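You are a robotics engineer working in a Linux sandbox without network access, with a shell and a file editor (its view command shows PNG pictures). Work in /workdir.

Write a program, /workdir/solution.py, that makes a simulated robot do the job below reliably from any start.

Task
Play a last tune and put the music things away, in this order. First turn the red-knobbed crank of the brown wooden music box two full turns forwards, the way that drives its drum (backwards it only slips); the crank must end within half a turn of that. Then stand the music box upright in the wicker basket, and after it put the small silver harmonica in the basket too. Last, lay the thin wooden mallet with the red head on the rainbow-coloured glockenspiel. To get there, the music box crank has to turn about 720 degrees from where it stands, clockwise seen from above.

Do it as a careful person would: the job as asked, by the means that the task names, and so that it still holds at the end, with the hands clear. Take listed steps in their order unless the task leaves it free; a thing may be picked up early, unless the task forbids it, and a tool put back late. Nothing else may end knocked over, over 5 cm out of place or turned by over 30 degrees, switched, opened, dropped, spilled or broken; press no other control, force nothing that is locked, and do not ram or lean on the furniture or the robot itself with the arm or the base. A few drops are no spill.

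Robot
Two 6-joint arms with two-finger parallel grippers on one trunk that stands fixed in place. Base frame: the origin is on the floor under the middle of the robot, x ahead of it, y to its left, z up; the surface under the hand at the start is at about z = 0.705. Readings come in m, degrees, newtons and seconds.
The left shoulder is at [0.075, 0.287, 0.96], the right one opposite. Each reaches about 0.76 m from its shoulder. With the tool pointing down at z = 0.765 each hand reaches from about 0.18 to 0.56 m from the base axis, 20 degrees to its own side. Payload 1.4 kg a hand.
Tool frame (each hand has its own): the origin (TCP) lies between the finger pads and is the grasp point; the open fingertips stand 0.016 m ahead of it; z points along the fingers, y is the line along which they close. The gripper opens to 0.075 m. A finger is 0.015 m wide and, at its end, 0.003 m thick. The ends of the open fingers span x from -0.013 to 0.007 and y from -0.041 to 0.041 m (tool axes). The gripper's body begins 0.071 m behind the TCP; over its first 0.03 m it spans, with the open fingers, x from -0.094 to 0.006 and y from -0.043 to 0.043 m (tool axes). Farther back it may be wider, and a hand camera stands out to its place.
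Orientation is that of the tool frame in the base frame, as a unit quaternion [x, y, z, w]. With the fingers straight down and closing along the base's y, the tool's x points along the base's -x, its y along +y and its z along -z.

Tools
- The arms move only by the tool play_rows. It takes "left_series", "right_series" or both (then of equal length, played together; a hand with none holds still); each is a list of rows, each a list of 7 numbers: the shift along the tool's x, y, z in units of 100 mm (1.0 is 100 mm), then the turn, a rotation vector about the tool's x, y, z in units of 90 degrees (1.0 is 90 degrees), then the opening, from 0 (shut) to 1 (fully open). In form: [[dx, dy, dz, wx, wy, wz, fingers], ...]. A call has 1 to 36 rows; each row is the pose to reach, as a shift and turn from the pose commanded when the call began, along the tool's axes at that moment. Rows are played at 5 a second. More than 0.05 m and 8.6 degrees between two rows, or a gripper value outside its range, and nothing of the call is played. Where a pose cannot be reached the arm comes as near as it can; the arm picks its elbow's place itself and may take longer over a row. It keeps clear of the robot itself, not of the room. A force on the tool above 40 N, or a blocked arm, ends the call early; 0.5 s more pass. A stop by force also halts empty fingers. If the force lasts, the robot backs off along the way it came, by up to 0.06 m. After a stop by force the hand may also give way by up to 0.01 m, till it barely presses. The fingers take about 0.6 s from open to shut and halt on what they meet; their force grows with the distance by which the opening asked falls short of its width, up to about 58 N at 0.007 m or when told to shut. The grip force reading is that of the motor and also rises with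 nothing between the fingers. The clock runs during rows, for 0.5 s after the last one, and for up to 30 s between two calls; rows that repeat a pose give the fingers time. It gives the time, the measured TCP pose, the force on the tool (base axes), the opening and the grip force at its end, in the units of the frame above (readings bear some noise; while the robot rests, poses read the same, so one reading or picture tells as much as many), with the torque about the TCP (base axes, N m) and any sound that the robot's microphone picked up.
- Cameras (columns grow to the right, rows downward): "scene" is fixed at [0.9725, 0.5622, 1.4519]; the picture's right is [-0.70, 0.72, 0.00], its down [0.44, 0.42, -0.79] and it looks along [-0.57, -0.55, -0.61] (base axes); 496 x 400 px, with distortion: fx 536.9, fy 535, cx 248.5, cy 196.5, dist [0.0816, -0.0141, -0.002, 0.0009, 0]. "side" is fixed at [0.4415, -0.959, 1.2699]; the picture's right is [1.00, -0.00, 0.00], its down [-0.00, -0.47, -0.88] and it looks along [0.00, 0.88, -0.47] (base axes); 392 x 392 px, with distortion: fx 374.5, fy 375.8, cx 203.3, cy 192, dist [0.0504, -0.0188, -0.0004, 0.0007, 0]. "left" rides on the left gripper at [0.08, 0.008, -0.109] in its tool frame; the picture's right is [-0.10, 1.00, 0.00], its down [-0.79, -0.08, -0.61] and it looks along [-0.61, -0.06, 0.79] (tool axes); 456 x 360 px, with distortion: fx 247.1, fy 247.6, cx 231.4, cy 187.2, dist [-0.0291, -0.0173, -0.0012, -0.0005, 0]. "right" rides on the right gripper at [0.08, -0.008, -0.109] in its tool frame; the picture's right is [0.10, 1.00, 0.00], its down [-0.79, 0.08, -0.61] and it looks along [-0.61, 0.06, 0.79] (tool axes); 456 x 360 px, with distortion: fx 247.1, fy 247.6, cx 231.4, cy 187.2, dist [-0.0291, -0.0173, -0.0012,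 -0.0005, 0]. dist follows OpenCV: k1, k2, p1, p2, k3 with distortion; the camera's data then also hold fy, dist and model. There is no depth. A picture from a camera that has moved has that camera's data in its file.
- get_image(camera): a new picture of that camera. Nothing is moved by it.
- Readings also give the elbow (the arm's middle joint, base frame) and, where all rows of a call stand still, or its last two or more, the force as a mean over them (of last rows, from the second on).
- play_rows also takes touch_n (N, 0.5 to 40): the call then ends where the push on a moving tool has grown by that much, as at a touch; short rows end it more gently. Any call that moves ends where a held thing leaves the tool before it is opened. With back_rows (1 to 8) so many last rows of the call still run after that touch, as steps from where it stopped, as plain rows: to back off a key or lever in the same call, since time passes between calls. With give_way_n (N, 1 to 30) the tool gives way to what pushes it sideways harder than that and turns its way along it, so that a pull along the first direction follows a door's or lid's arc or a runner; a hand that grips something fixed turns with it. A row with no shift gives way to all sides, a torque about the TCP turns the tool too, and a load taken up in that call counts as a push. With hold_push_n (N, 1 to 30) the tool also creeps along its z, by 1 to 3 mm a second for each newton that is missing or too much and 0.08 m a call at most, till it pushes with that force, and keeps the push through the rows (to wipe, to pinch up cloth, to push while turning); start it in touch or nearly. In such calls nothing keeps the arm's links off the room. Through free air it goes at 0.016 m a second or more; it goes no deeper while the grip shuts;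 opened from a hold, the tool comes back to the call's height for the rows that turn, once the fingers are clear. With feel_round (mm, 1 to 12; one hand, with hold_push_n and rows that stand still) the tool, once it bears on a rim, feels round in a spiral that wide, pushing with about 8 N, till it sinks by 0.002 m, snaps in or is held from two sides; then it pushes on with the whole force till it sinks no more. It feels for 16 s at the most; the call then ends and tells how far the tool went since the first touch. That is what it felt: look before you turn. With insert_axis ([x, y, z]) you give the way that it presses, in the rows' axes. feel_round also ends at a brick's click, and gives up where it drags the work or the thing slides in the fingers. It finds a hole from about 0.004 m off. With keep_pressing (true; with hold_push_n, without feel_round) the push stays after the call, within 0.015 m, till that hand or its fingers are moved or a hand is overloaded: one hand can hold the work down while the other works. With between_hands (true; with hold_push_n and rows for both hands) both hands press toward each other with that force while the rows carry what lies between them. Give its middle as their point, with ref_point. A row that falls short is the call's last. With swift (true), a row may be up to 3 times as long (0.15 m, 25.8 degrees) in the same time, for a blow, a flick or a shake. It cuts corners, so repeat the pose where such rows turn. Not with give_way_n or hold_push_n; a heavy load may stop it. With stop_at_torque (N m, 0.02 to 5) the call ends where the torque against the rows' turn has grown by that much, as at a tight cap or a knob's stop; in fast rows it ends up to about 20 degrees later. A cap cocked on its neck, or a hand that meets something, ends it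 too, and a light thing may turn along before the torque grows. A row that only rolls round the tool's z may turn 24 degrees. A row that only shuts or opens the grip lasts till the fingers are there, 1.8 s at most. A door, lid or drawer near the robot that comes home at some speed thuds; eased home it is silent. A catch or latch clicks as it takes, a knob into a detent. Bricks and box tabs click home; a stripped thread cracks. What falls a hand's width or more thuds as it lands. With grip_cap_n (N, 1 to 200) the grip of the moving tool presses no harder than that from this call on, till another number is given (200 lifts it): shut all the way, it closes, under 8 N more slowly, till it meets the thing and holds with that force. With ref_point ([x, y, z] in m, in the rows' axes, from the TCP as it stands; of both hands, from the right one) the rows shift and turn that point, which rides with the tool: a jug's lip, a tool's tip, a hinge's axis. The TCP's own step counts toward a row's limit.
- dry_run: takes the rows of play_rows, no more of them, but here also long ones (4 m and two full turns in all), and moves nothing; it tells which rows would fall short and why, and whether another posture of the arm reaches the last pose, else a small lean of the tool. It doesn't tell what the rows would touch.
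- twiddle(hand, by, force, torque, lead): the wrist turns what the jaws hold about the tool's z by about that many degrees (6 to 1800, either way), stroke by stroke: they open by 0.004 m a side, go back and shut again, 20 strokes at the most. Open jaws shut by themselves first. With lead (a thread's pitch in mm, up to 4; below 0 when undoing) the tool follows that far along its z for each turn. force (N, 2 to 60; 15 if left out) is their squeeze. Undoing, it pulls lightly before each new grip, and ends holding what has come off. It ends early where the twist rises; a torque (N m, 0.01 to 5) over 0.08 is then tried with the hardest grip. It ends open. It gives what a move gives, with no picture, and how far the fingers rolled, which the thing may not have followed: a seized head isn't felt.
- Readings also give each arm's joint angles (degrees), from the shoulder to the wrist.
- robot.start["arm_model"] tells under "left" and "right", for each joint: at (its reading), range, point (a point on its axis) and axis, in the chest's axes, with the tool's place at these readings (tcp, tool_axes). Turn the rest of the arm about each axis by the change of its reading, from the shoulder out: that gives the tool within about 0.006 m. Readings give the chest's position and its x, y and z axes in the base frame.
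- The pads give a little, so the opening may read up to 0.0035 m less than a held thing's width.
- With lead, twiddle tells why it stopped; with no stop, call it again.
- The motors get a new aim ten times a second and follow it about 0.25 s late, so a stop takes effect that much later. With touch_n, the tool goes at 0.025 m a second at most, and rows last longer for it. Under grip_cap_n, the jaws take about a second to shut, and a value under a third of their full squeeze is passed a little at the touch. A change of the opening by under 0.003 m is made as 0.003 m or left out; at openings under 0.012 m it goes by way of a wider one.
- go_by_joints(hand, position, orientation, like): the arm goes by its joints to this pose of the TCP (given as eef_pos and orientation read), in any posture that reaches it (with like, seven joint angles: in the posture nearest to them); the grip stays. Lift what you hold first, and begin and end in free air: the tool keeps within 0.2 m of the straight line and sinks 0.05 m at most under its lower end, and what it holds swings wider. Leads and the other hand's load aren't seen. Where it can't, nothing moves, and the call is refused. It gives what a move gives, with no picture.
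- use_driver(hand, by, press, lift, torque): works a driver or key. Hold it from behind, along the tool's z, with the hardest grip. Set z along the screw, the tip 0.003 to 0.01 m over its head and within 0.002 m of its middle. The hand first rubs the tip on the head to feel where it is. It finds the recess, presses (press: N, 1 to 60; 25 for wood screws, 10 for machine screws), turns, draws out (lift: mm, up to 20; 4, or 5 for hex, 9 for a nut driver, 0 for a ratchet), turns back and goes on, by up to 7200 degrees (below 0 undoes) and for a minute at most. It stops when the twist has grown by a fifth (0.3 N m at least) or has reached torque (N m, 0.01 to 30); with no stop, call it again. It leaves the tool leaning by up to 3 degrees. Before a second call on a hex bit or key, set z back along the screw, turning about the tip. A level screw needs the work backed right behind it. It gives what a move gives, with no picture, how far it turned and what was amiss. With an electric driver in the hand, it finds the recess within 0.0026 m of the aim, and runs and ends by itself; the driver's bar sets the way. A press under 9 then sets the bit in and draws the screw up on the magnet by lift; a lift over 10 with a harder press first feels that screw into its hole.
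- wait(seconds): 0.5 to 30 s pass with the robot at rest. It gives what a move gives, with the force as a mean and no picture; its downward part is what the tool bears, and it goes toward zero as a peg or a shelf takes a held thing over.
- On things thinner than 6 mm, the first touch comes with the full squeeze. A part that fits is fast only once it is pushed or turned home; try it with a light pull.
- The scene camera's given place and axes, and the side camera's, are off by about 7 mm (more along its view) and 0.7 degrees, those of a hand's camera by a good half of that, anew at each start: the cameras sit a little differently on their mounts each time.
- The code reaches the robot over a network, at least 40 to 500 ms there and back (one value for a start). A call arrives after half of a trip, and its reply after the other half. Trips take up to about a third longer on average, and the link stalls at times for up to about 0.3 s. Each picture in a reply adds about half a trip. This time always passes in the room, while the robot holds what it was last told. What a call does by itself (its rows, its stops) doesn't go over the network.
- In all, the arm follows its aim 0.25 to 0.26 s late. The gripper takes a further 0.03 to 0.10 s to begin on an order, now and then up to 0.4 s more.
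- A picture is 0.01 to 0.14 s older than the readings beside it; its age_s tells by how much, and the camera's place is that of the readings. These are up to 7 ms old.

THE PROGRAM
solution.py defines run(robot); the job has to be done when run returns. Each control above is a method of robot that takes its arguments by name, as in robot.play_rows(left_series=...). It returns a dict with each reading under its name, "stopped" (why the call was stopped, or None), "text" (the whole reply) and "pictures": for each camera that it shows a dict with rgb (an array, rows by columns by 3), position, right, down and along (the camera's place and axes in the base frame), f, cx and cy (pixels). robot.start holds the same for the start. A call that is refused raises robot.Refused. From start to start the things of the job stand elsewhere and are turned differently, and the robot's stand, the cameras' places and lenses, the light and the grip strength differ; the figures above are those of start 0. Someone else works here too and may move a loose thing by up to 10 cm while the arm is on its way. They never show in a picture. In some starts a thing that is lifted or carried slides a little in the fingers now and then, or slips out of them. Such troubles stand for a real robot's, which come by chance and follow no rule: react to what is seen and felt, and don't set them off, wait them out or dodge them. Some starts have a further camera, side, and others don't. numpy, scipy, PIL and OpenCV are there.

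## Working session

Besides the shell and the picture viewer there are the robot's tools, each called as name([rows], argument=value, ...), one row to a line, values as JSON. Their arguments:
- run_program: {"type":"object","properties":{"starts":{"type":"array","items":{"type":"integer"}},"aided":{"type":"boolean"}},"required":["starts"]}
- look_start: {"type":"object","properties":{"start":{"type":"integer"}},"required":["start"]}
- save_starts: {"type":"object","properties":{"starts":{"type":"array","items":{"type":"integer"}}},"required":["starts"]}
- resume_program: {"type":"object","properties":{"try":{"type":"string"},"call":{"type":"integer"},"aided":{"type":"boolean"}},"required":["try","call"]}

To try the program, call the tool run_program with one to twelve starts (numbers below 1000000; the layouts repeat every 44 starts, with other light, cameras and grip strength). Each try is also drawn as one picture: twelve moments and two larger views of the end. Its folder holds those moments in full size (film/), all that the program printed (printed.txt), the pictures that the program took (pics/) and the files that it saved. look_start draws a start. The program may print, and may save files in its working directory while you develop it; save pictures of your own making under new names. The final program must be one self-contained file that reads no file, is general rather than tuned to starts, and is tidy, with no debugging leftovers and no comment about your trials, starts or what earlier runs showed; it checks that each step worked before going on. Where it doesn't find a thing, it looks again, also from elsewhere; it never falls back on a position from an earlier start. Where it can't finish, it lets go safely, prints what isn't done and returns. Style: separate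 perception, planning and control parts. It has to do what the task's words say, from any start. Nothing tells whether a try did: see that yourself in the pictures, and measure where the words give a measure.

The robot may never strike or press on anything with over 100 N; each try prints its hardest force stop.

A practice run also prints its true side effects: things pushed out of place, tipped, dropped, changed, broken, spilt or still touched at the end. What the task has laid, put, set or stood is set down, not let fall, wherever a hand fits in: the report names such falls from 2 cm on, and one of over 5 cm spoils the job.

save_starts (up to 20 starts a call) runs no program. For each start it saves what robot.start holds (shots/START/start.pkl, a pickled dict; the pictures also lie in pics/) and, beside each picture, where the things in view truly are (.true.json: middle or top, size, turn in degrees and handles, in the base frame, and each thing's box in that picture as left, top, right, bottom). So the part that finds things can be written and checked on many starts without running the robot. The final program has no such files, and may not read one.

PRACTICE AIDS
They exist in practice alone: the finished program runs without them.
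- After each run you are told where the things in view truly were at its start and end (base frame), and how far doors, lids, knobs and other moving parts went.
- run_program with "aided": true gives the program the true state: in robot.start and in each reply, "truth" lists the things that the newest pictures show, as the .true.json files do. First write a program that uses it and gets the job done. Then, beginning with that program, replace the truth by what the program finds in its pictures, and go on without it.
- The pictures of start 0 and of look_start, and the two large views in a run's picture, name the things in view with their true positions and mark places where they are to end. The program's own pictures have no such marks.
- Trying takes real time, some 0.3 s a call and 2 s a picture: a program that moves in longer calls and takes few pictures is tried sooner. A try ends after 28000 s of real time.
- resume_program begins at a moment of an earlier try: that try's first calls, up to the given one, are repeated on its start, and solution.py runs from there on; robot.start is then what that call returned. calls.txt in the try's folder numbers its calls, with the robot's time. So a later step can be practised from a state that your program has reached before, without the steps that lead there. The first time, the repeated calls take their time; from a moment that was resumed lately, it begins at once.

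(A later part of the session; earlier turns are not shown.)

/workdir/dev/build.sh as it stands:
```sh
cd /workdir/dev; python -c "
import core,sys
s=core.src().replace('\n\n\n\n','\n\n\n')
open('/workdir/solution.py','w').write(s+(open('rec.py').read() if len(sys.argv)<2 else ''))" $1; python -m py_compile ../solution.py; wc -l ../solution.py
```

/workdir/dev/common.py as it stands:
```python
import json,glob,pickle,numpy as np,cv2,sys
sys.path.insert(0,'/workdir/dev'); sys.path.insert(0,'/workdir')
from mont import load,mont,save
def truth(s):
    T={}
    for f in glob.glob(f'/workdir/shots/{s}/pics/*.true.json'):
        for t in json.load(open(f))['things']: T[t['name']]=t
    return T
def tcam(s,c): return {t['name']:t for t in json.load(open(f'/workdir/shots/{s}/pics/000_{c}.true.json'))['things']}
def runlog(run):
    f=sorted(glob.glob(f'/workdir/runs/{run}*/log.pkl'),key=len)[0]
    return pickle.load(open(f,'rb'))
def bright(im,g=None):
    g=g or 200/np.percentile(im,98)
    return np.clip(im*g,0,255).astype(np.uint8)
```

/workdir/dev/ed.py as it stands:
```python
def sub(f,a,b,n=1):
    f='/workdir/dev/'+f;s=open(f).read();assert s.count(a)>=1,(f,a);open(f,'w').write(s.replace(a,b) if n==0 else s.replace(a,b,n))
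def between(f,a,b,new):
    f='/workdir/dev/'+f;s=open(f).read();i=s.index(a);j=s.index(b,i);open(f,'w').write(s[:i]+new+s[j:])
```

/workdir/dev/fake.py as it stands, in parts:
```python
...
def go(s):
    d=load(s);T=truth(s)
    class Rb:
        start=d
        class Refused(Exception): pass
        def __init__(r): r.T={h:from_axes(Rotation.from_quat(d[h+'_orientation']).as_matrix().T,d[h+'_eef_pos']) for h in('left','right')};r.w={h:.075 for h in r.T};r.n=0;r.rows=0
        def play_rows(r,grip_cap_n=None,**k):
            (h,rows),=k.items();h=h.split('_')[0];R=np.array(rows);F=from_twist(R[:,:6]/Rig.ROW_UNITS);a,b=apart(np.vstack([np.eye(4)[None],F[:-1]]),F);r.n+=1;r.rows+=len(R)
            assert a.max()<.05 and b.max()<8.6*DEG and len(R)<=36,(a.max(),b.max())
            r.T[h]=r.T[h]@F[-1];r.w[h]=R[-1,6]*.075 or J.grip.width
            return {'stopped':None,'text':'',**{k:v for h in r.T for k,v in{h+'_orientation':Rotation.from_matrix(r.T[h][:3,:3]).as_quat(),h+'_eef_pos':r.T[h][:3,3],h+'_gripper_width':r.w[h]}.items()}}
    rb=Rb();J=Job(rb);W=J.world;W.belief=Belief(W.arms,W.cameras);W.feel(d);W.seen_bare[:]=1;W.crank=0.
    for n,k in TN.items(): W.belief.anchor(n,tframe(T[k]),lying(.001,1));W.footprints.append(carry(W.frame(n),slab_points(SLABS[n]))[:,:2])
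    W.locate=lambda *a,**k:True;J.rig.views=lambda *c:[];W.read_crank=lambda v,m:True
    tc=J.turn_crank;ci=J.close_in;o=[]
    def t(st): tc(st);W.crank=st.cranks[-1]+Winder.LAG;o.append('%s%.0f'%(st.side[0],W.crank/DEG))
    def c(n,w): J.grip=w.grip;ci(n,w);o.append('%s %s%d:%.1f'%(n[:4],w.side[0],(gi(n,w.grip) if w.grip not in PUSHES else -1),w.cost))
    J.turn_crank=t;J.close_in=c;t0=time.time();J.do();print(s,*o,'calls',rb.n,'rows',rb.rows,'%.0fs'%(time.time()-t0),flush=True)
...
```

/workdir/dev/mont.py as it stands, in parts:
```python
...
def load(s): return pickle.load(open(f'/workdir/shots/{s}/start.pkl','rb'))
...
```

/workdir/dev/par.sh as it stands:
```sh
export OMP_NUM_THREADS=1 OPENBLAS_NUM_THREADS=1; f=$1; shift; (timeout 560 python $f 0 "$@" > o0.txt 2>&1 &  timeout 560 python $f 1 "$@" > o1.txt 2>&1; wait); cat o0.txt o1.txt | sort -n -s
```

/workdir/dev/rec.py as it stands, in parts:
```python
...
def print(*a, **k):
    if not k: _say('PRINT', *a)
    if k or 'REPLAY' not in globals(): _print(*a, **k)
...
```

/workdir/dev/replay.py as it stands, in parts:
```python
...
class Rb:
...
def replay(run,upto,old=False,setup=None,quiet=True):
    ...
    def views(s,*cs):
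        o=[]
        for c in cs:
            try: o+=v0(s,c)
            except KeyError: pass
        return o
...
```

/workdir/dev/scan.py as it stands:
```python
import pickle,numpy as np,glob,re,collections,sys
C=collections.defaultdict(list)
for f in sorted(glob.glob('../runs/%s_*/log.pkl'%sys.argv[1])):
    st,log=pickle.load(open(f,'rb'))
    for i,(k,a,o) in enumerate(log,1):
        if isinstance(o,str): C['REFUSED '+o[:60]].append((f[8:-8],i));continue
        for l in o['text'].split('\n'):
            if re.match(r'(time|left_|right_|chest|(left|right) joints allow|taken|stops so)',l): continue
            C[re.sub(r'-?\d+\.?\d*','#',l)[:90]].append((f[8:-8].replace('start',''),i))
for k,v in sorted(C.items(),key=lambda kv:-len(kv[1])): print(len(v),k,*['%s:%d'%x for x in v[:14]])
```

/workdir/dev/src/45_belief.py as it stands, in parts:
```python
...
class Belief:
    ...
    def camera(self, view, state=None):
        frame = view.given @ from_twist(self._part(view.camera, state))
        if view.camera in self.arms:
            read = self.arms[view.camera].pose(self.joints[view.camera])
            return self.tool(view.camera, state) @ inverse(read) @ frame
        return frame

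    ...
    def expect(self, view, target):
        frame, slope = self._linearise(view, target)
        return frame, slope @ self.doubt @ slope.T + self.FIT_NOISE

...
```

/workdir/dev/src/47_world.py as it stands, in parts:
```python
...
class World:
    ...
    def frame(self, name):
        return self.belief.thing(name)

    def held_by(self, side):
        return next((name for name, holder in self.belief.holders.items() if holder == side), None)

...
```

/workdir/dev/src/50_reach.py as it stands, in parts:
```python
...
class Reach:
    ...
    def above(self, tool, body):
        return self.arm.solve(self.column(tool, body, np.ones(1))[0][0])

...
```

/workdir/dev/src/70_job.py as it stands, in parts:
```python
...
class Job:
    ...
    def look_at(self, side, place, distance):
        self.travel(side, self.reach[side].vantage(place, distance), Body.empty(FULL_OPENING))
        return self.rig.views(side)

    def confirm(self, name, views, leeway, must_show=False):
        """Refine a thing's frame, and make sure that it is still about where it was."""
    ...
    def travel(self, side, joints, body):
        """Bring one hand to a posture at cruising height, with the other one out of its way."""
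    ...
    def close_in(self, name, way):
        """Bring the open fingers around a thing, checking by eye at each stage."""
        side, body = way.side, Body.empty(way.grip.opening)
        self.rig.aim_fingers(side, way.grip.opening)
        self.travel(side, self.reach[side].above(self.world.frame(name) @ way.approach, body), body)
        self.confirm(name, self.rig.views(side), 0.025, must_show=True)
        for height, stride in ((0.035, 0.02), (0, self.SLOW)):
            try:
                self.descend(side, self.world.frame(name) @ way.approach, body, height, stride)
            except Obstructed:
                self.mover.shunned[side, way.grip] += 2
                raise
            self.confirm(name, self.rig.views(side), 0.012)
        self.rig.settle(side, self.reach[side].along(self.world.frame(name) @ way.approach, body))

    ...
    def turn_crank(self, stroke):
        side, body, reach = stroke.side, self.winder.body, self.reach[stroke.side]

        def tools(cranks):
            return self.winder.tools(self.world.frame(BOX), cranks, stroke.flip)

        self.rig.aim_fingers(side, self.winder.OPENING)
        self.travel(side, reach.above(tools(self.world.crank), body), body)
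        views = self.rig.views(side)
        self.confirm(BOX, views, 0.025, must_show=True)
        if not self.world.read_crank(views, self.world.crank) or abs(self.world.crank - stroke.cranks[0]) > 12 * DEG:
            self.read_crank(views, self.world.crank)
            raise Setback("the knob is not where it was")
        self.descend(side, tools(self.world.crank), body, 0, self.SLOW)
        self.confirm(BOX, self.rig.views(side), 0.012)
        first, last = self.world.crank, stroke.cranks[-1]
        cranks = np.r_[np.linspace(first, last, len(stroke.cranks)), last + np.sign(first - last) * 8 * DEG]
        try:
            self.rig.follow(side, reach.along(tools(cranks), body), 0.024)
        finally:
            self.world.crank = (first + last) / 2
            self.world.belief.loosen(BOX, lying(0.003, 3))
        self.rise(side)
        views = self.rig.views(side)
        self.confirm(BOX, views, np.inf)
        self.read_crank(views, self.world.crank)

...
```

```bash
cd /workdir; grep -n -B14 -A12 "passed its limit" runs/023_start1044/trace.txt | cut -c1-165; echo; grep -n -B9 -A12 "held up" runs/023_start1039/trace.txt | cut -c1-165; cd dev; for r in 023_start1044 023_start1039; do python scan.py $r | cut -c1-250; done
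```

```text
88- 67 locate music ok (0.405 0.016 0.705 -80) sc 0.79/1.0 si 0.70/0.7 le 0.00/0.0  
89- 67 locate baske ok (0.580 0.263 0.705 67) sc 0.93/1.0 si 0.65/0.2 le 0.69/0.1  
90- 67 locate harmo ok (0.304 0.175 0.705 106) sc 0.68/0.6 si 0.94/0.6 le 0.00/0.0  
91- 67 locate malle ok (0.341 -0.380 0.704 106) sc 0.68/0.8 si 0.80/0.7 le 0.00/0.0  
92- 67 locate glock ok (0.514 -0.319 0.706 79) sc 0.89/1.0 si 0.90/1.0 le 0.00/0.0  
93- 67 read_crank True -727 true None 
94- 67 basket_aid None 
95- 67 transfer music box left g[0] cost 1.0 (0.551 0.193 0.713 -23) 
96- 68 follow l to (0.421 -0.008 0.887 101) lean 9 el 51 off [-1, -1, -2] F [-7, 5, -2] w 0.0524 
97- 69 locate music ok (0.403 0.016 0.705 -79) le 0.81/0.8  
98- 70 follow l to (0.419 -0.008 0.813 101) lean 9 el 64 off [-1, 0, -1] F [0, 0, 1] w 0.0524 
99- 71 locate music ok (0.402 0.017 0.705 -79) le 0.76/0.8  
100- 72 follow l to (0.418 -0.007 0.778 101) lean 10 el 68 off [0, 0, 0] F [2, -1, 1] w 0.0524 
101- 73 locate music ok (0.402 0.017 0.705 -79) le 0.69/0.7  
102: 74 PRINT Trying again: the left arm was stopped in row 1 (left hand): the force on the tool passed its limit at 40 N (the readings are from after the stop); the
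103- 75 fingers left ask 0.0456 got 0.0456 
104- 76 follow l to (0.418 -0.008 0.887 101) lean 9 el 51 off [2, -1, 1] F [-3, 2, -2] w 0.0456 
105- 79 locate music ok (0.402 0.017 0.705 -79) sc 0.76/0.9 si 0.73/0.7 le 0.84/0.7  
106- 79 locate baske ok (0.577 0.264 0.705 67) sc 0.92/1.0 si 0.67/0.2 le 0.00/0.0  
107- 79 locate harmo ok (0.301 0.176 0.705 106) sc 0.00/0.0 si 0.94/0.6 le 0.00/0.0  
108- 79 locate malle ok (0.339 -0.378 0.704 107) sc 0.67/0.8 si 0.80/0.7 le 0.00/0.0  
109- 79 locate glock ok (0.511 -0.317 0.706 79) sc 0.90/1.0 si 0.91/1.0 le 0.86/0.7  
110- 79 read_crank True -725 true None 
111- 79 basket_aid None 
112- 79 transfer music box left g[0] cost 1.1 (0.548 0.197 0.713 -23) 
113- 80 follow l to (0.417 -0.004 0.888 100) lean 10 el 53 off [1, 1, -2] F [9, -9, 1] w 0.0517 
114- 81 locate music ok (0.400 0.019 0.704 -80) le 0.83/0.8  

97- 63 transfer music box left g[3] cost 5.3 (0.685 0.134 0.713 24) 
98- 64 follow r to (0.200 -0.560 1.000 120) lean 0 el 83 off [2, 2, 1] F [0, 0, -3] w 0.0748 
99- 65 follow l to (0.425 -0.195 0.886 106) lean 48 el 63 off [2, -1, -1] F [-5, 6, 1] w 0.0520 
100- 66 locate music UNSEEN (0.407 -0.173 0.705 -74) le 0.00/0.0  
101- 68 locate music ok (0.407 -0.173 0.705 -74) le 0.00/0.0 sc 0.76/1.0 si 0.32/0.7 +3  
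102- 69 follow l to (0.425 -0.195 0.814 106) lean 48 el 70 off [1, 0, -1] F [-2, 0, 2] w 0.0520 
103- 70 locate music UNSEEN (0.407 -0.173 0.705 -74) le 0.30/0.6  
104- 72 locate music ok (0.407 -0.173 0.705 -74) le 0.39/0.6 sc 0.75/0.5 si 0.42/0.3  
105- 73 follow l to (0.425 -0.195 0.779 106) lean 48 el 71 off [9, -13, 27] F [0, 1, 3] w 0.0520 
106: 73 PRINT Trying again: the left hand was held up on its way down.
107- 74 follow l to (0.434 -0.208 0.889 104) lean 52 el 65 off [-1, 1, -5] F [1, 0, -2] w 0.0520 
108- 77 locate music ok (0.407 -0.173 0.705 -73) sc 0.78/1.0 si 0.29/0.7 le 0.00/0.0 +3  
109- 77 locate baske ok (0.650 0.101 0.705 24) sc 0.81/1.0 si 0.70/1.0 le 0.00/0.0  
110- 77 locate harmo ok (0.361 0.096 0.706 -62) sc 0.87/0.6 si 0.86/0.6 le 0.00/0.0  
111- 77 locate malle ok (0.305 -0.317 0.705 73) sc 0.69/0.8 si 0.00/0.0 le 0.49/0.3 +3  
112- 77 locate glock UNSEEN (0.490 -0.501 0.706 74) sc 0.87/1.0 si 0.17/1.0 le 0.05/0.7 +12  
113- 77 read_crank True -718 true None 
114- 77 basket_aid None [8s]
115- 77 transfer music box left g[2] cost 5.9 (0.685 0.134 0.713 9) 
116- 78 follow l to (0.426 -0.196 0.887 106) lean 39 el 38 off [1, -1, 3] F [1, -1, 1] w 0.0520 
117- 79 locate music ok (0.409 -0.175 0.706 -74) le 0.58/0.3  
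118- 80 follow l to (0.427 -0.197 0.815 106) lean 38 el 45 off [0, -1, 1] F [-1, 1, 1] w 0.0520 
```

```bash
cd /workdir/dev; python - <<'EOF'
import pickle
s,L=pickle.load(open('/workdir/runs/023_start1044/log.pkl','rb'))
for i in (71,73,74):
    k,a,o=L[i];print(i+1,k,{x:(len(y) if isinstance(y,list) else y) for x,y in a.items()});print(o['text'][:900].replace('\n',' | '))
EOF
timeout 500 python replay.py 023_start1039 && python vw.py 023_start1039 music 66:left 70:left 72:scene 77:side 79:left 77:scene
```

```text
72 play_rows {'left_series': 7}
time: 152.9 | left_eef_pos: [0.4122, -0.0175, 0.7771] | left_orientation: [0.627, 0.772, -0.08, 0.066] | left_wrist_force: [1.5, -1.0, 1.2] | left_wrist_torque: [0.09, 0.04, -0.01] | left_gripper_width: 0.0524 | left_grasp_force: 0.0 | left_joint angles: [42.0, 55.9, 0.0, 67.8, 48.2, 81.2, -35.5] | left_elbow: [0.237, 0.1401, 1.1079] | right_eef_pos: [0.1981, -0.5578, 1.0007] | right_orientation: [0.49, 0.872, -0.001, -0.014] | right_wrist_force: [0.9, -2.2, 0.0] | right_wrist_torque: [-0.01, -0.01, 0.03] | right_gripper_width: 0.0749 | right_grasp_force: 0.0 | right_joint angles: [-60.9, 15.5, 0.0, 82.4, 83.3, 90.9, -2.2] | right_elbow: [0.104, -0.379, 1.2139] | left joints allow a turn about the tool's z of: [80.0, -160.0] | chest position: [-0.0001, 0.0001, 0.9599] | chest axes: [[1.0, 0.0, 0.0], [0.0, 1.0, 0.0], [0.0, 0.0, 1.0]]
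74 play_rows {'left_series': 3, 'grip_cap_n': 200}
time: 154.2 | left_eef_pos: [0.4127, -0.0182, 0.7781] | left_orientation: [0.627, 0.772, -0.081, 0.068] | left_wrist_force: [3.8, -4.6, 0.1] | left_mean force: [2.28, -2.79, 3.25] | left_wrist_torque: [0.09, -0.04, 0.03] | left_gripper_width: 0.0296 | left_grasp_force: 54.8 | left_joint angles: [42.0, 55.8, 0.0, 67.9, 48.1, 81.2, -35.6] | left_elbow: [0.237, 0.1401, 1.109] | right_eef_pos: [0.1982, -0.5579, 1.0006] | right_orientation: [0.49, 0.872, -0.001, -0.014] | right_wrist_force: [0.1, -0.6, 0.7] | right_mean force: [1.05, -2.15, 0.54] | right_wrist_torque: [0.04, -0.03, 0.01] | right_gripper_width: 0.0749 | right_grasp_force: 0.0 | right_joint angles: [-60.9, 15.5, 0.0, 82.4, 83.3, 90.9, -2.2] | right_elbow: [0.104, -0.379, 1.2139] | left joints allow a turn about the tool's z of: [80.0, -160.0] | chest position: [-0.0001, 0.0001, 0.9599] | chest axes: [[1.0, 0.0, 0.0], [0.0, 1.0, 0.0], [0.0, 0.0, 1.0]] | stops so far: 1, t
75 play_rows {'left_series': 3, 'grip_cap_n': 200}
time: 155.7 | left_eef_pos: [0.4125, -0.0181, 0.7778] | left_orientation: [0.627, 0.772, -0.08, 0.067] | left_wrist_force: [0.0, 0.2, 0.1] | left_mean force: [-1.71, 1.11, 0.13] | left_wrist_torque: [0.01, 0.0, 0.0] | left_gripper_width: 0.0456 | left_grasp_force: 0.1 | left_joint angles: [42.1, 55.8, 0.0, 67.9, 48.1, 81.2, -35.6] | left_elbow: [0.237, 0.14, 1.1079] | right_eef_pos: [0.1982, -0.5579, 1.0006] | right_orientation: [0.49, 0.872, -0.001, -0.014] | right_wrist_force: [0.4, -0.3, 1.0] | right_mean force: [-0.01, -0.35, -0.13] | right_wrist_torque: [0.01, 0.03, 0.01] | right_gripper_width: 0.0749 | right_grasp_force: 0.0 | right_joint angles: [-60.9, 15.5, 0.0, 82.4, 83.3, 90.9, -2.2] | right_elbow: [0.104, -0.379, 1.2139] | left joints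 allow a turn about the tool's z of: [80.0, -160.0] | chest position: [-0.0001, 0.0001, 0.9599] | chest axes: [[1.0, 0.0, 0.0], [0.0, 1.0, 0.0], [0.0, 0.0, 1.0]] | stops so far: 1, the har
023_start1039 112 172
66:left False ['left 0.00/0.0'] [ 0.407 -0.173  0.705]
70:left False ['left 0.39/0.6'] [ 0.407 -0.173  0.705]
72:scene True ['left 0.39/0.6', 'scene 0.75/0.5', 'side 0.42/0.3'] [ 0.407 -0.173  0.705]
77:side True ['scene 0.78/1.0', 'side 0.29/0.7', 'left 0.00/0.0'] [ 0.407 -0.173  0.705]
79:left True ['left 0.59/0.3'] [ 0.409 -0.175  0.706]
77:scene True ['scene 0.78/1.0', 'side 0.29/0.7', 'left 0.00/0.0'] [ 0.407 -0.173  0.705]
```

View /workdir/v/a.png

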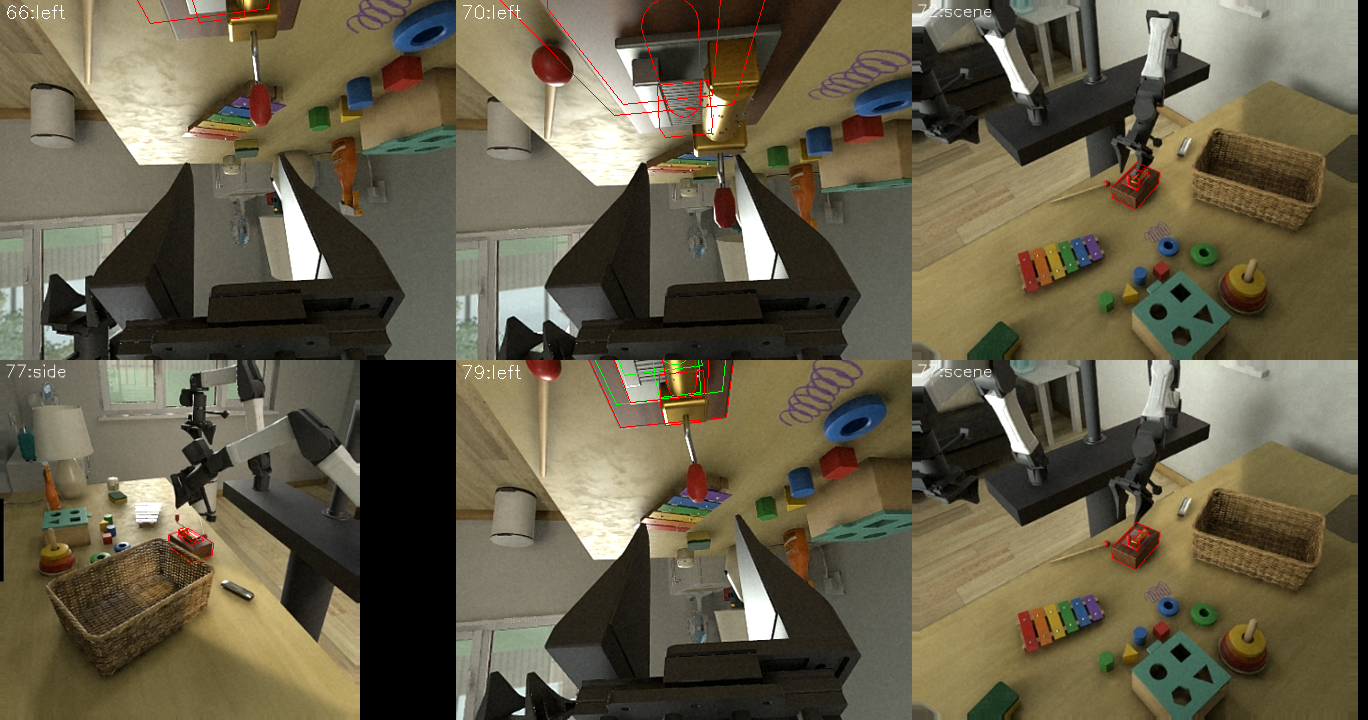

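```bash
cd /workdir; for f in runs/01[89]_*/trace.txt runs/02*/trace.txt; do grep -H -E "locate [a-z]+ UNSEEN \([^)]*\) (le|ri) [0-9.]+/[0-9.]+ +(\+[0-9]+ +)?(true.*)?$" $f | cut -c1-110; done | grep -v 021_start1017 | sed 's#runs/##;s#/trace.txt##' | head -50
```

```text
018_start100: 73 locate baske UNSEEN (0.674 0.229 0.705 -18) le 0.00/0.0 true (0.676 0.225 -18)
018_start100: 77 locate baske UNSEEN (0.674 0.229 0.705 -18) le 0.00/0.0 true (0.676 0.225 -18)
018_start100: 81 locate baske UNSEEN (0.674 0.229 0.705 -18) le 0.00/0.0 true (0.676 0.225 -18)
018_start100:100 locate harmo UNSEEN (0.315 0.191 0.705 -114) le 0.00/0.0 true (0.318 0.188 -11
018_start100:110 locate harmo UNSEEN (0.300 0.109 0.705 -113) le 0.00/0.0 true (0.303 0.110 -11
018_start100:116 locate harmo UNSEEN (0.300 0.110 0.705 -114) le 0.42/1.0 +2 true (0.303 0.110 
018_start100:142 locate baske UNSEEN (0.590 0.215 0.704 -19) le 0.00/0.0 true (0.594 0.210 -19)
018_start100:146 locate baske UNSEEN (0.590 0.215 0.704 -19) le 0.00/0.0 true (0.594 0.210 -19)
018_start100:150 locate baske UNSEEN (0.590 0.215 0.704 -19) le 0.00/0.0 true (0.594 0.210 -19)
018_start100:175 locate malle UNSEEN (0.417 -0.387 0.870 45) ri 0.00/0.0 true (0.415 -0.387 44)
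018_start103:  9 locate music UNSEEN (0.455 0.125 0.705 -117) ri 0.09/0.7 +2 true (0.488 0.176 
018_start103: 57 locate baske UNSEEN (0.493 0.416 0.705 -1) le 0.75/0.2 true (0.500 0.413 0) 
018_start103: 61 locate baske UNSEEN (0.494 0.416 0.706 -1) le 0.70/0.1 true (0.500 0.413 0) 
018_start103:187 locate baske UNSEEN (0.614 0.411 0.705 -1) le 0.83/0.1 true (0.617 0.411 -1) 
018_start111: 47 locate music UNSEEN (0.632 -0.064 0.706 91) ri 0.00/0.0 true (0.628 -0.071 90)
018_start111: 53 locate music UNSEEN (0.633 -0.064 0.705 91) ri 0.36/0.4 +2 true (0.628 -0.071 
018_start111: 60 locate music UNSEEN (0.650 -0.061 0.886 90) ri 0.32/0.4 true (0.630 -0.068 89)
018_start111: 78 locate music UNSEEN (0.400 -0.071 0.706 82) le 0.46/0.8 +2 true (0.395 -0.074 
018_start111:136 locate malle UNSEEN (0.409 -0.255 0.869 -19) ri 0.00/0.0 true (0.404 -0.254 -1
018_start112: 50 locate baske UNSEEN (0.743 0.249 0.704 168) le 0.87/0.1 true (0.739 0.238 167)
018_start112: 54 locate baske UNSEEN (0.744 0.249 0.704 168) le 0.00/0.0 true (0.739 0.238 167)
018_start112: 96 locate music UNSEEN (0.536 -0.036 0.704 19) le 0.00/0.0 true (0.526 -0.046 18)
018_start112:102 locate music UNSEEN (0.532 -0.034 0.705 20) le 0.48/0.5 +2 true (0.526 -0.046 
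018_start112:108 locate music UNSEEN (0.532 -0.037 0.875 20) le 0.45/0.5 true (0.523 -0.048 18)
018_start112:130 locate harmo UNSEEN (0.426 0.217 0.706 -121) le 0.00/1.0 +2 true (0.440 0.289 
018_start112:167 locate baske UNSEEN (0.692 0.263 0.705 168) le 0.90/0.1 true (0.693 0.246 167)
018_start112:171 locate baske UNSEEN (0.692 0.263 0.705 168) le 0.00/0.0 true (0.693 0.246 167)
018_start124: 78 locate music UNSEEN (0.492 -0.037 0.705 140) le 0.44/0.8 +2 true (0.494 -0.038
018_start128: 43 locate baske UNSEEN (0.790 0.208 0.705 -176) le 0.59/0.2 true (0.796 0.203 -17
018_start128: 65 locate baske UNSEEN (0.738 0.207 0.704 -175) le 0.00/0.0 true (0.746 0.203 -17
018_start128: 88 locate baske UNSEEN (0.721 0.215 0.704 -175) le 0.00/0.0 true (0.730 0.211 -17
018_start128:131 locate music UNSEEN (0.467 -0.092 0.704 -27) le 0.44/0.5 +2 true (0.474 -0.092
018_start128:136 locate music UNSEEN (0.467 -0.091 0.872 -28) le 0.40/0.5 true (0.472 -0.091 -2
018_start128:248 locate baske UNSEEN (0.703 0.228 0.705 -174) le 0.78/0.1 true (0.713 0.221 -17
018_start128:252 locate baske UNSEEN (0.703 0.228 0.705 -174) le 0.00/0.0 true (0.713 0.221 -17
018_start131: 50 locate baske UNSEEN (0.747 0.306 0.704 -150) le 0.64/0.2 true (0.739 0.312 -15
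018_start131: 73 locate baske UNSEEN (0.723 0.302 0.704 -150) le 0.91/0.1 true (0.720 0.309 -15
018_start131:213 locate baske UNSEEN (0.642 0.262 0.703 -149) le 0.00/0.0 true (0.638 0.260 -15
018_start131:242 locate malle UNSEEN (0.434 -0.241 0.869 -69) ri 0.00/0.0 true (0.433 -0.247 -7
018_start89:  7 locate music UNSEEN (0.641 -0.020 0.705 90) ri 0.00/0.0 true (0.635 -0.020 90) 
018_start89: 11 locate music UNSEEN (0.638 -0.022 0.705 90) ri 0.51/0.4 +2 true (0.635 -0.020 9
018_start89: 15 locate music UNSEEN (0.639 -0.020 0.704 90) ri 0.50/0.5 +2 true (0.635 -0.020 9
018_start89: 22 locate music UNSEEN (0.652 -0.019 0.887 89) ri 0.18/0.4 true (0.633 -0.017 89) 
018_start89: 75 locate baske UNSEEN (0.835 0.278 0.705 154) le 0.66/0.2 true (0.820 0.282 -26) 
018_start89:100 locate music UNSEEN (0.470 0.151 0.705 57) le 0.51/0.5 +2 true (0.457 0.153 58)
018_start89:107 locate music UNSEEN (0.468 0.153 0.868 57) le 0.47/0.5 true (0.455 0.154 58) 
018_start89:156 locate baske UNSEEN (0.709 0.281 0.706 150) le 0.86/0.1 true (0.694 0.286 -30) 
018_start89:160 locate baske UNSEEN (0.709 0.281 0.706 150) le 0.00/0.0 true (0.694 0.286 -30) 
018_start89:164 locate baske UNSEEN (0.709 0.280 0.705 150) le 0.00/0.0 true (0.694 0.286 -30) 
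018_start89:192 locate malle UNSEEN (0.515 -0.155 0.873 70) ri 0.00/0.0 true (0.508 -0.151 71) 
```

```bash
cd /workdir/dev; cat > dbt.py <<'EOF'
from replay import *
for run in sys.argv[2:][int(sys.argv[1])::2]:
    o=[]
    def setup(g,J,rb):
        c=J.confirm
        def cf(name,views,leeway,must_show=False):
            c(name,views,leeway,must_show)
            if must_show:
                d=J.world.belief.expect(views[0],name)[1];o.append('%d %s %s %.1f'%(rb.n,name[:4],views[0].camera[0],1000*np.sqrt(np.trace(d[:3,:3]))))
        J.confirm=cf
    replay(run,10**6,True,setup);print(run[4:],' | '.join(o),flush=True)
EOF
bash par.sh dbt.py 023_start1039 023_start1044 023_start1036 022_start1033 021_start1013 021_start1020 021_start1021 022_start1024
```

```text
start1039 7 musi r 3.1 | 14 musi r 2.6 | 21 musi r 2.6 | 28 musi r 2.7 | 35 musi r 2.6 | 45 musi r 2.4 | 68 musi l 15.5 | 79 musi l 3.0 | 116 harm l 3.5 | 149 mall r 3.4
start1036 7 musi r 3.1 | 14 musi r 2.5 | 21 musi r 2.6 | 29 musi r 2.5 | 36 musi r 2.6 | 47 bask l 3.9 | 69 musi r 9.2 | 92 musi l 2.8 | 121 harm l 3.8 | 156 bask l 5.1 | 180 mall r 3.4
start1013 9 musi r 13.4 | 32 musi l 2.8 | 39 musi l 2.6 | 46 musi l 2.7 | 53 musi l 2.6 | 60 musi l 2.6 | 70 bask l 7.6 | 93 bask l 3.4 | 115 musi l 7.2 | 145 harm l 3.1 | 175 bask l 7.7 | 200 mall r 4.5
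start1021 7 musi r 2.6 | 14 musi r 2.4 | 21 musi r 2.5 | 28 musi r 2.4 | 35 musi r 2.5 | 46 bask l 5.2 | 67 musi r 2.4 | 90 musi l 12.4 | 126 harm l 3.4 | 155 bask l 4.1 | 179 mall r 3.4
start1044 7 musi r 2.8 | 14 musi r 2.7 | 21 musi r 2.8 | 28 musi r 2.7 | 35 musi r 2.9 | 48 bask l 7.3 | 69 musi l 2.9 | 81 musi l 2.3 | 94 musi l 2.3 | 121 harm l 3.0 | 151 bask l 5.6 | 173 mall r 3.0
start1033 7 musi r 2.8 | 14 musi r 2.6 | 21 musi r 2.3 | 28 musi r 2.6 | 35 musi r 2.3 | 46 bask l 8.5 | 73 musi r 2.6 | 94 musi l 2.6 | 121 harm l 3.3 | 129 harm l 2.9 | 156 bask l 4.6 | 180 mall r 3.6
start1020 7 musi r 3.0 | 15 musi r 2.7 | 22 musi r 2.8 | 30 musi r 2.7 | 41 bask l 6.1 | 61 musi r 2.8 | 82 musi l 2.7 | 109 harm l 3.3 | 139 bask l 4.3 | 163 mall r 3.3
start1024 7 musi r 2.8 | 14 musi r 2.7 | 21 musi r 2.4 | 28 musi r 2.6 | 35 musi r 2.5 | 46 musi l 2.9 | 73 bask l 5.8 | 94 harm l 3.3 | 121 bask l 5.5 | 143 mall r 3.8
```

```bash
cd /workdir/dev; cat > e7.py <<'EOF'
from ed import *
f='src/47_world.py'
sub(f,'''    def held_by(self, side):''','''    def vagueness(self, name, view):
        """How uncertain a thing's place is against a camera."""
        return np.sqrt(np.trace(self.belief.expect(view, name)[1][:3, :3]))

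    def held_by(self, side):''')
f='src/70_job.py'
sub(f,'''        self.confirm(name, self.rig.views(side), 0.025, must_show=True)
        for height''','''        views = self.rig.views(side)
        self.confirm(name, views, 0.025, must_show=True)
        if self.world.vagueness(name, *views) > 0.009:
            self.confirm(name, self.look_at(side, self.world.frame(name)[:3, 3], 0.3), 0.025)
            self.travel(side, self.reach[side].above(self.world.frame(name) @ way.approach, body), body)
        for height''')
sub('fake.py',"W.locate=lambda","W.vagueness=lambda *a:0.01;W.locate=lambda")
EOF
python e7.py; bash build.sh; bash par.sh fake.py 27 1 9 32; cat > slips.py <<'EOF'
import pickle,glob,numpy as np
for f in sorted(glob.glob('/workdir/runs/0[12]*/log.pkl')):
    try: s,L=pickle.load(open(f,'rb'))
    except Exception: continue
    o=[]
    for i,(k,a,r) in enumerate(L):
        if k=='play_rows' and isinstance(r,dict) and r['stopped'] and 'left the tool' in r['stopped']:
            h=[x for x in a if x.endswith('series')][0][:-7]
            g=[j for j in range(i) if L[j][0]=='play_rows' and 'grip_cap_n' in L[j][1]][-1];G=L[g][2]
            d=np.array(r[h+'_eef_pos'])-G[h+'_eef_pos'];o.append('w%.0f up%.0f xy%.0f t%.1f'%(G[h+'_gripper_width']*1000,d[2]*100,np.hypot(*d[:2])*100,r['time']-G['time']))
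    if o: print(f.split('/')[3],' | '.join(o))
EOF
python slips.py
```

```text
2091 ../solution.py
1 musi r3:35.5 l-173 l-347 l-532 l-708 bask l53:0.7 musi l3:6.9 harm l2:3.4 bask l53:0.7 mall r0:0.5 calls 103 rows 1153 18s
9 r-102 r-287 r-460 r-646 r-720 bask l58:0.4 musi r4:6.5 musi l4:3.6 harm l12:1.6 bask l61:1.9 mall r0:0.0 calls 109 rows 1113 20s
27 r-42 r-228 r-395 r-586 r-720 musi r4:8.3 musi l3:5.4 harm l2:4.3 mall r0:0.0 calls 83 rows 906 24s
32 r-155 r-341 r-514 r-699 r-720 bask l24:0.2 musi l0:1.2 harm l0:0.5 bask l24:0.3 mall r1:0.0 calls 93 rows 908 17s
010_start11 w27 up16 xy0 t2.8
012_start0 w27 up16 xy0 t2.7
012_start10 w30 up15 xy1 t2.9
013_start8 w30 up10 xy1 t2.5
014_start14 w30 up20 xy8 t5.9
015_start33 w30 up9 xy1 t2.6
015_start34 w27 up10 xy0 t2.3
015_start36 w27 up9 xy0 t2.4
015_start38 w27 up4 xy33 t18.1
018_start128 w28 up7 xy0 t2.1 | w28 up3 xy30 t16.2
018_start131 w30 up13 xy17 t9.7
019_start127 w28 up17 xy26 t11.9
019_start172 w30 up11 xy1 t2.4 | w30 up11 xy1 t2.7
019_start67 w27 up10 xy0 t2.2 | w27 up10 xy0 t2.3
020_start191 w30 up9 xy0 t2.2 | w30 up16 xy0 t3.2
020_start88 w30 up8 xy1 t2.2
020_start90 w28 up15 xy0 t2.8
021_start1022 w30 up10 xy1 t2.2 | w30 up10 xy1 t2.2
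021_start1023 w30 up11 xy1 t2.8 | w30 up9 xy1 t2.3
022_start1017 w27 up13 xy0 t1.9
022_start1025 w30 up12 xy1 t2.8
023_start1044 w30 up9 xy1 t2.1
```

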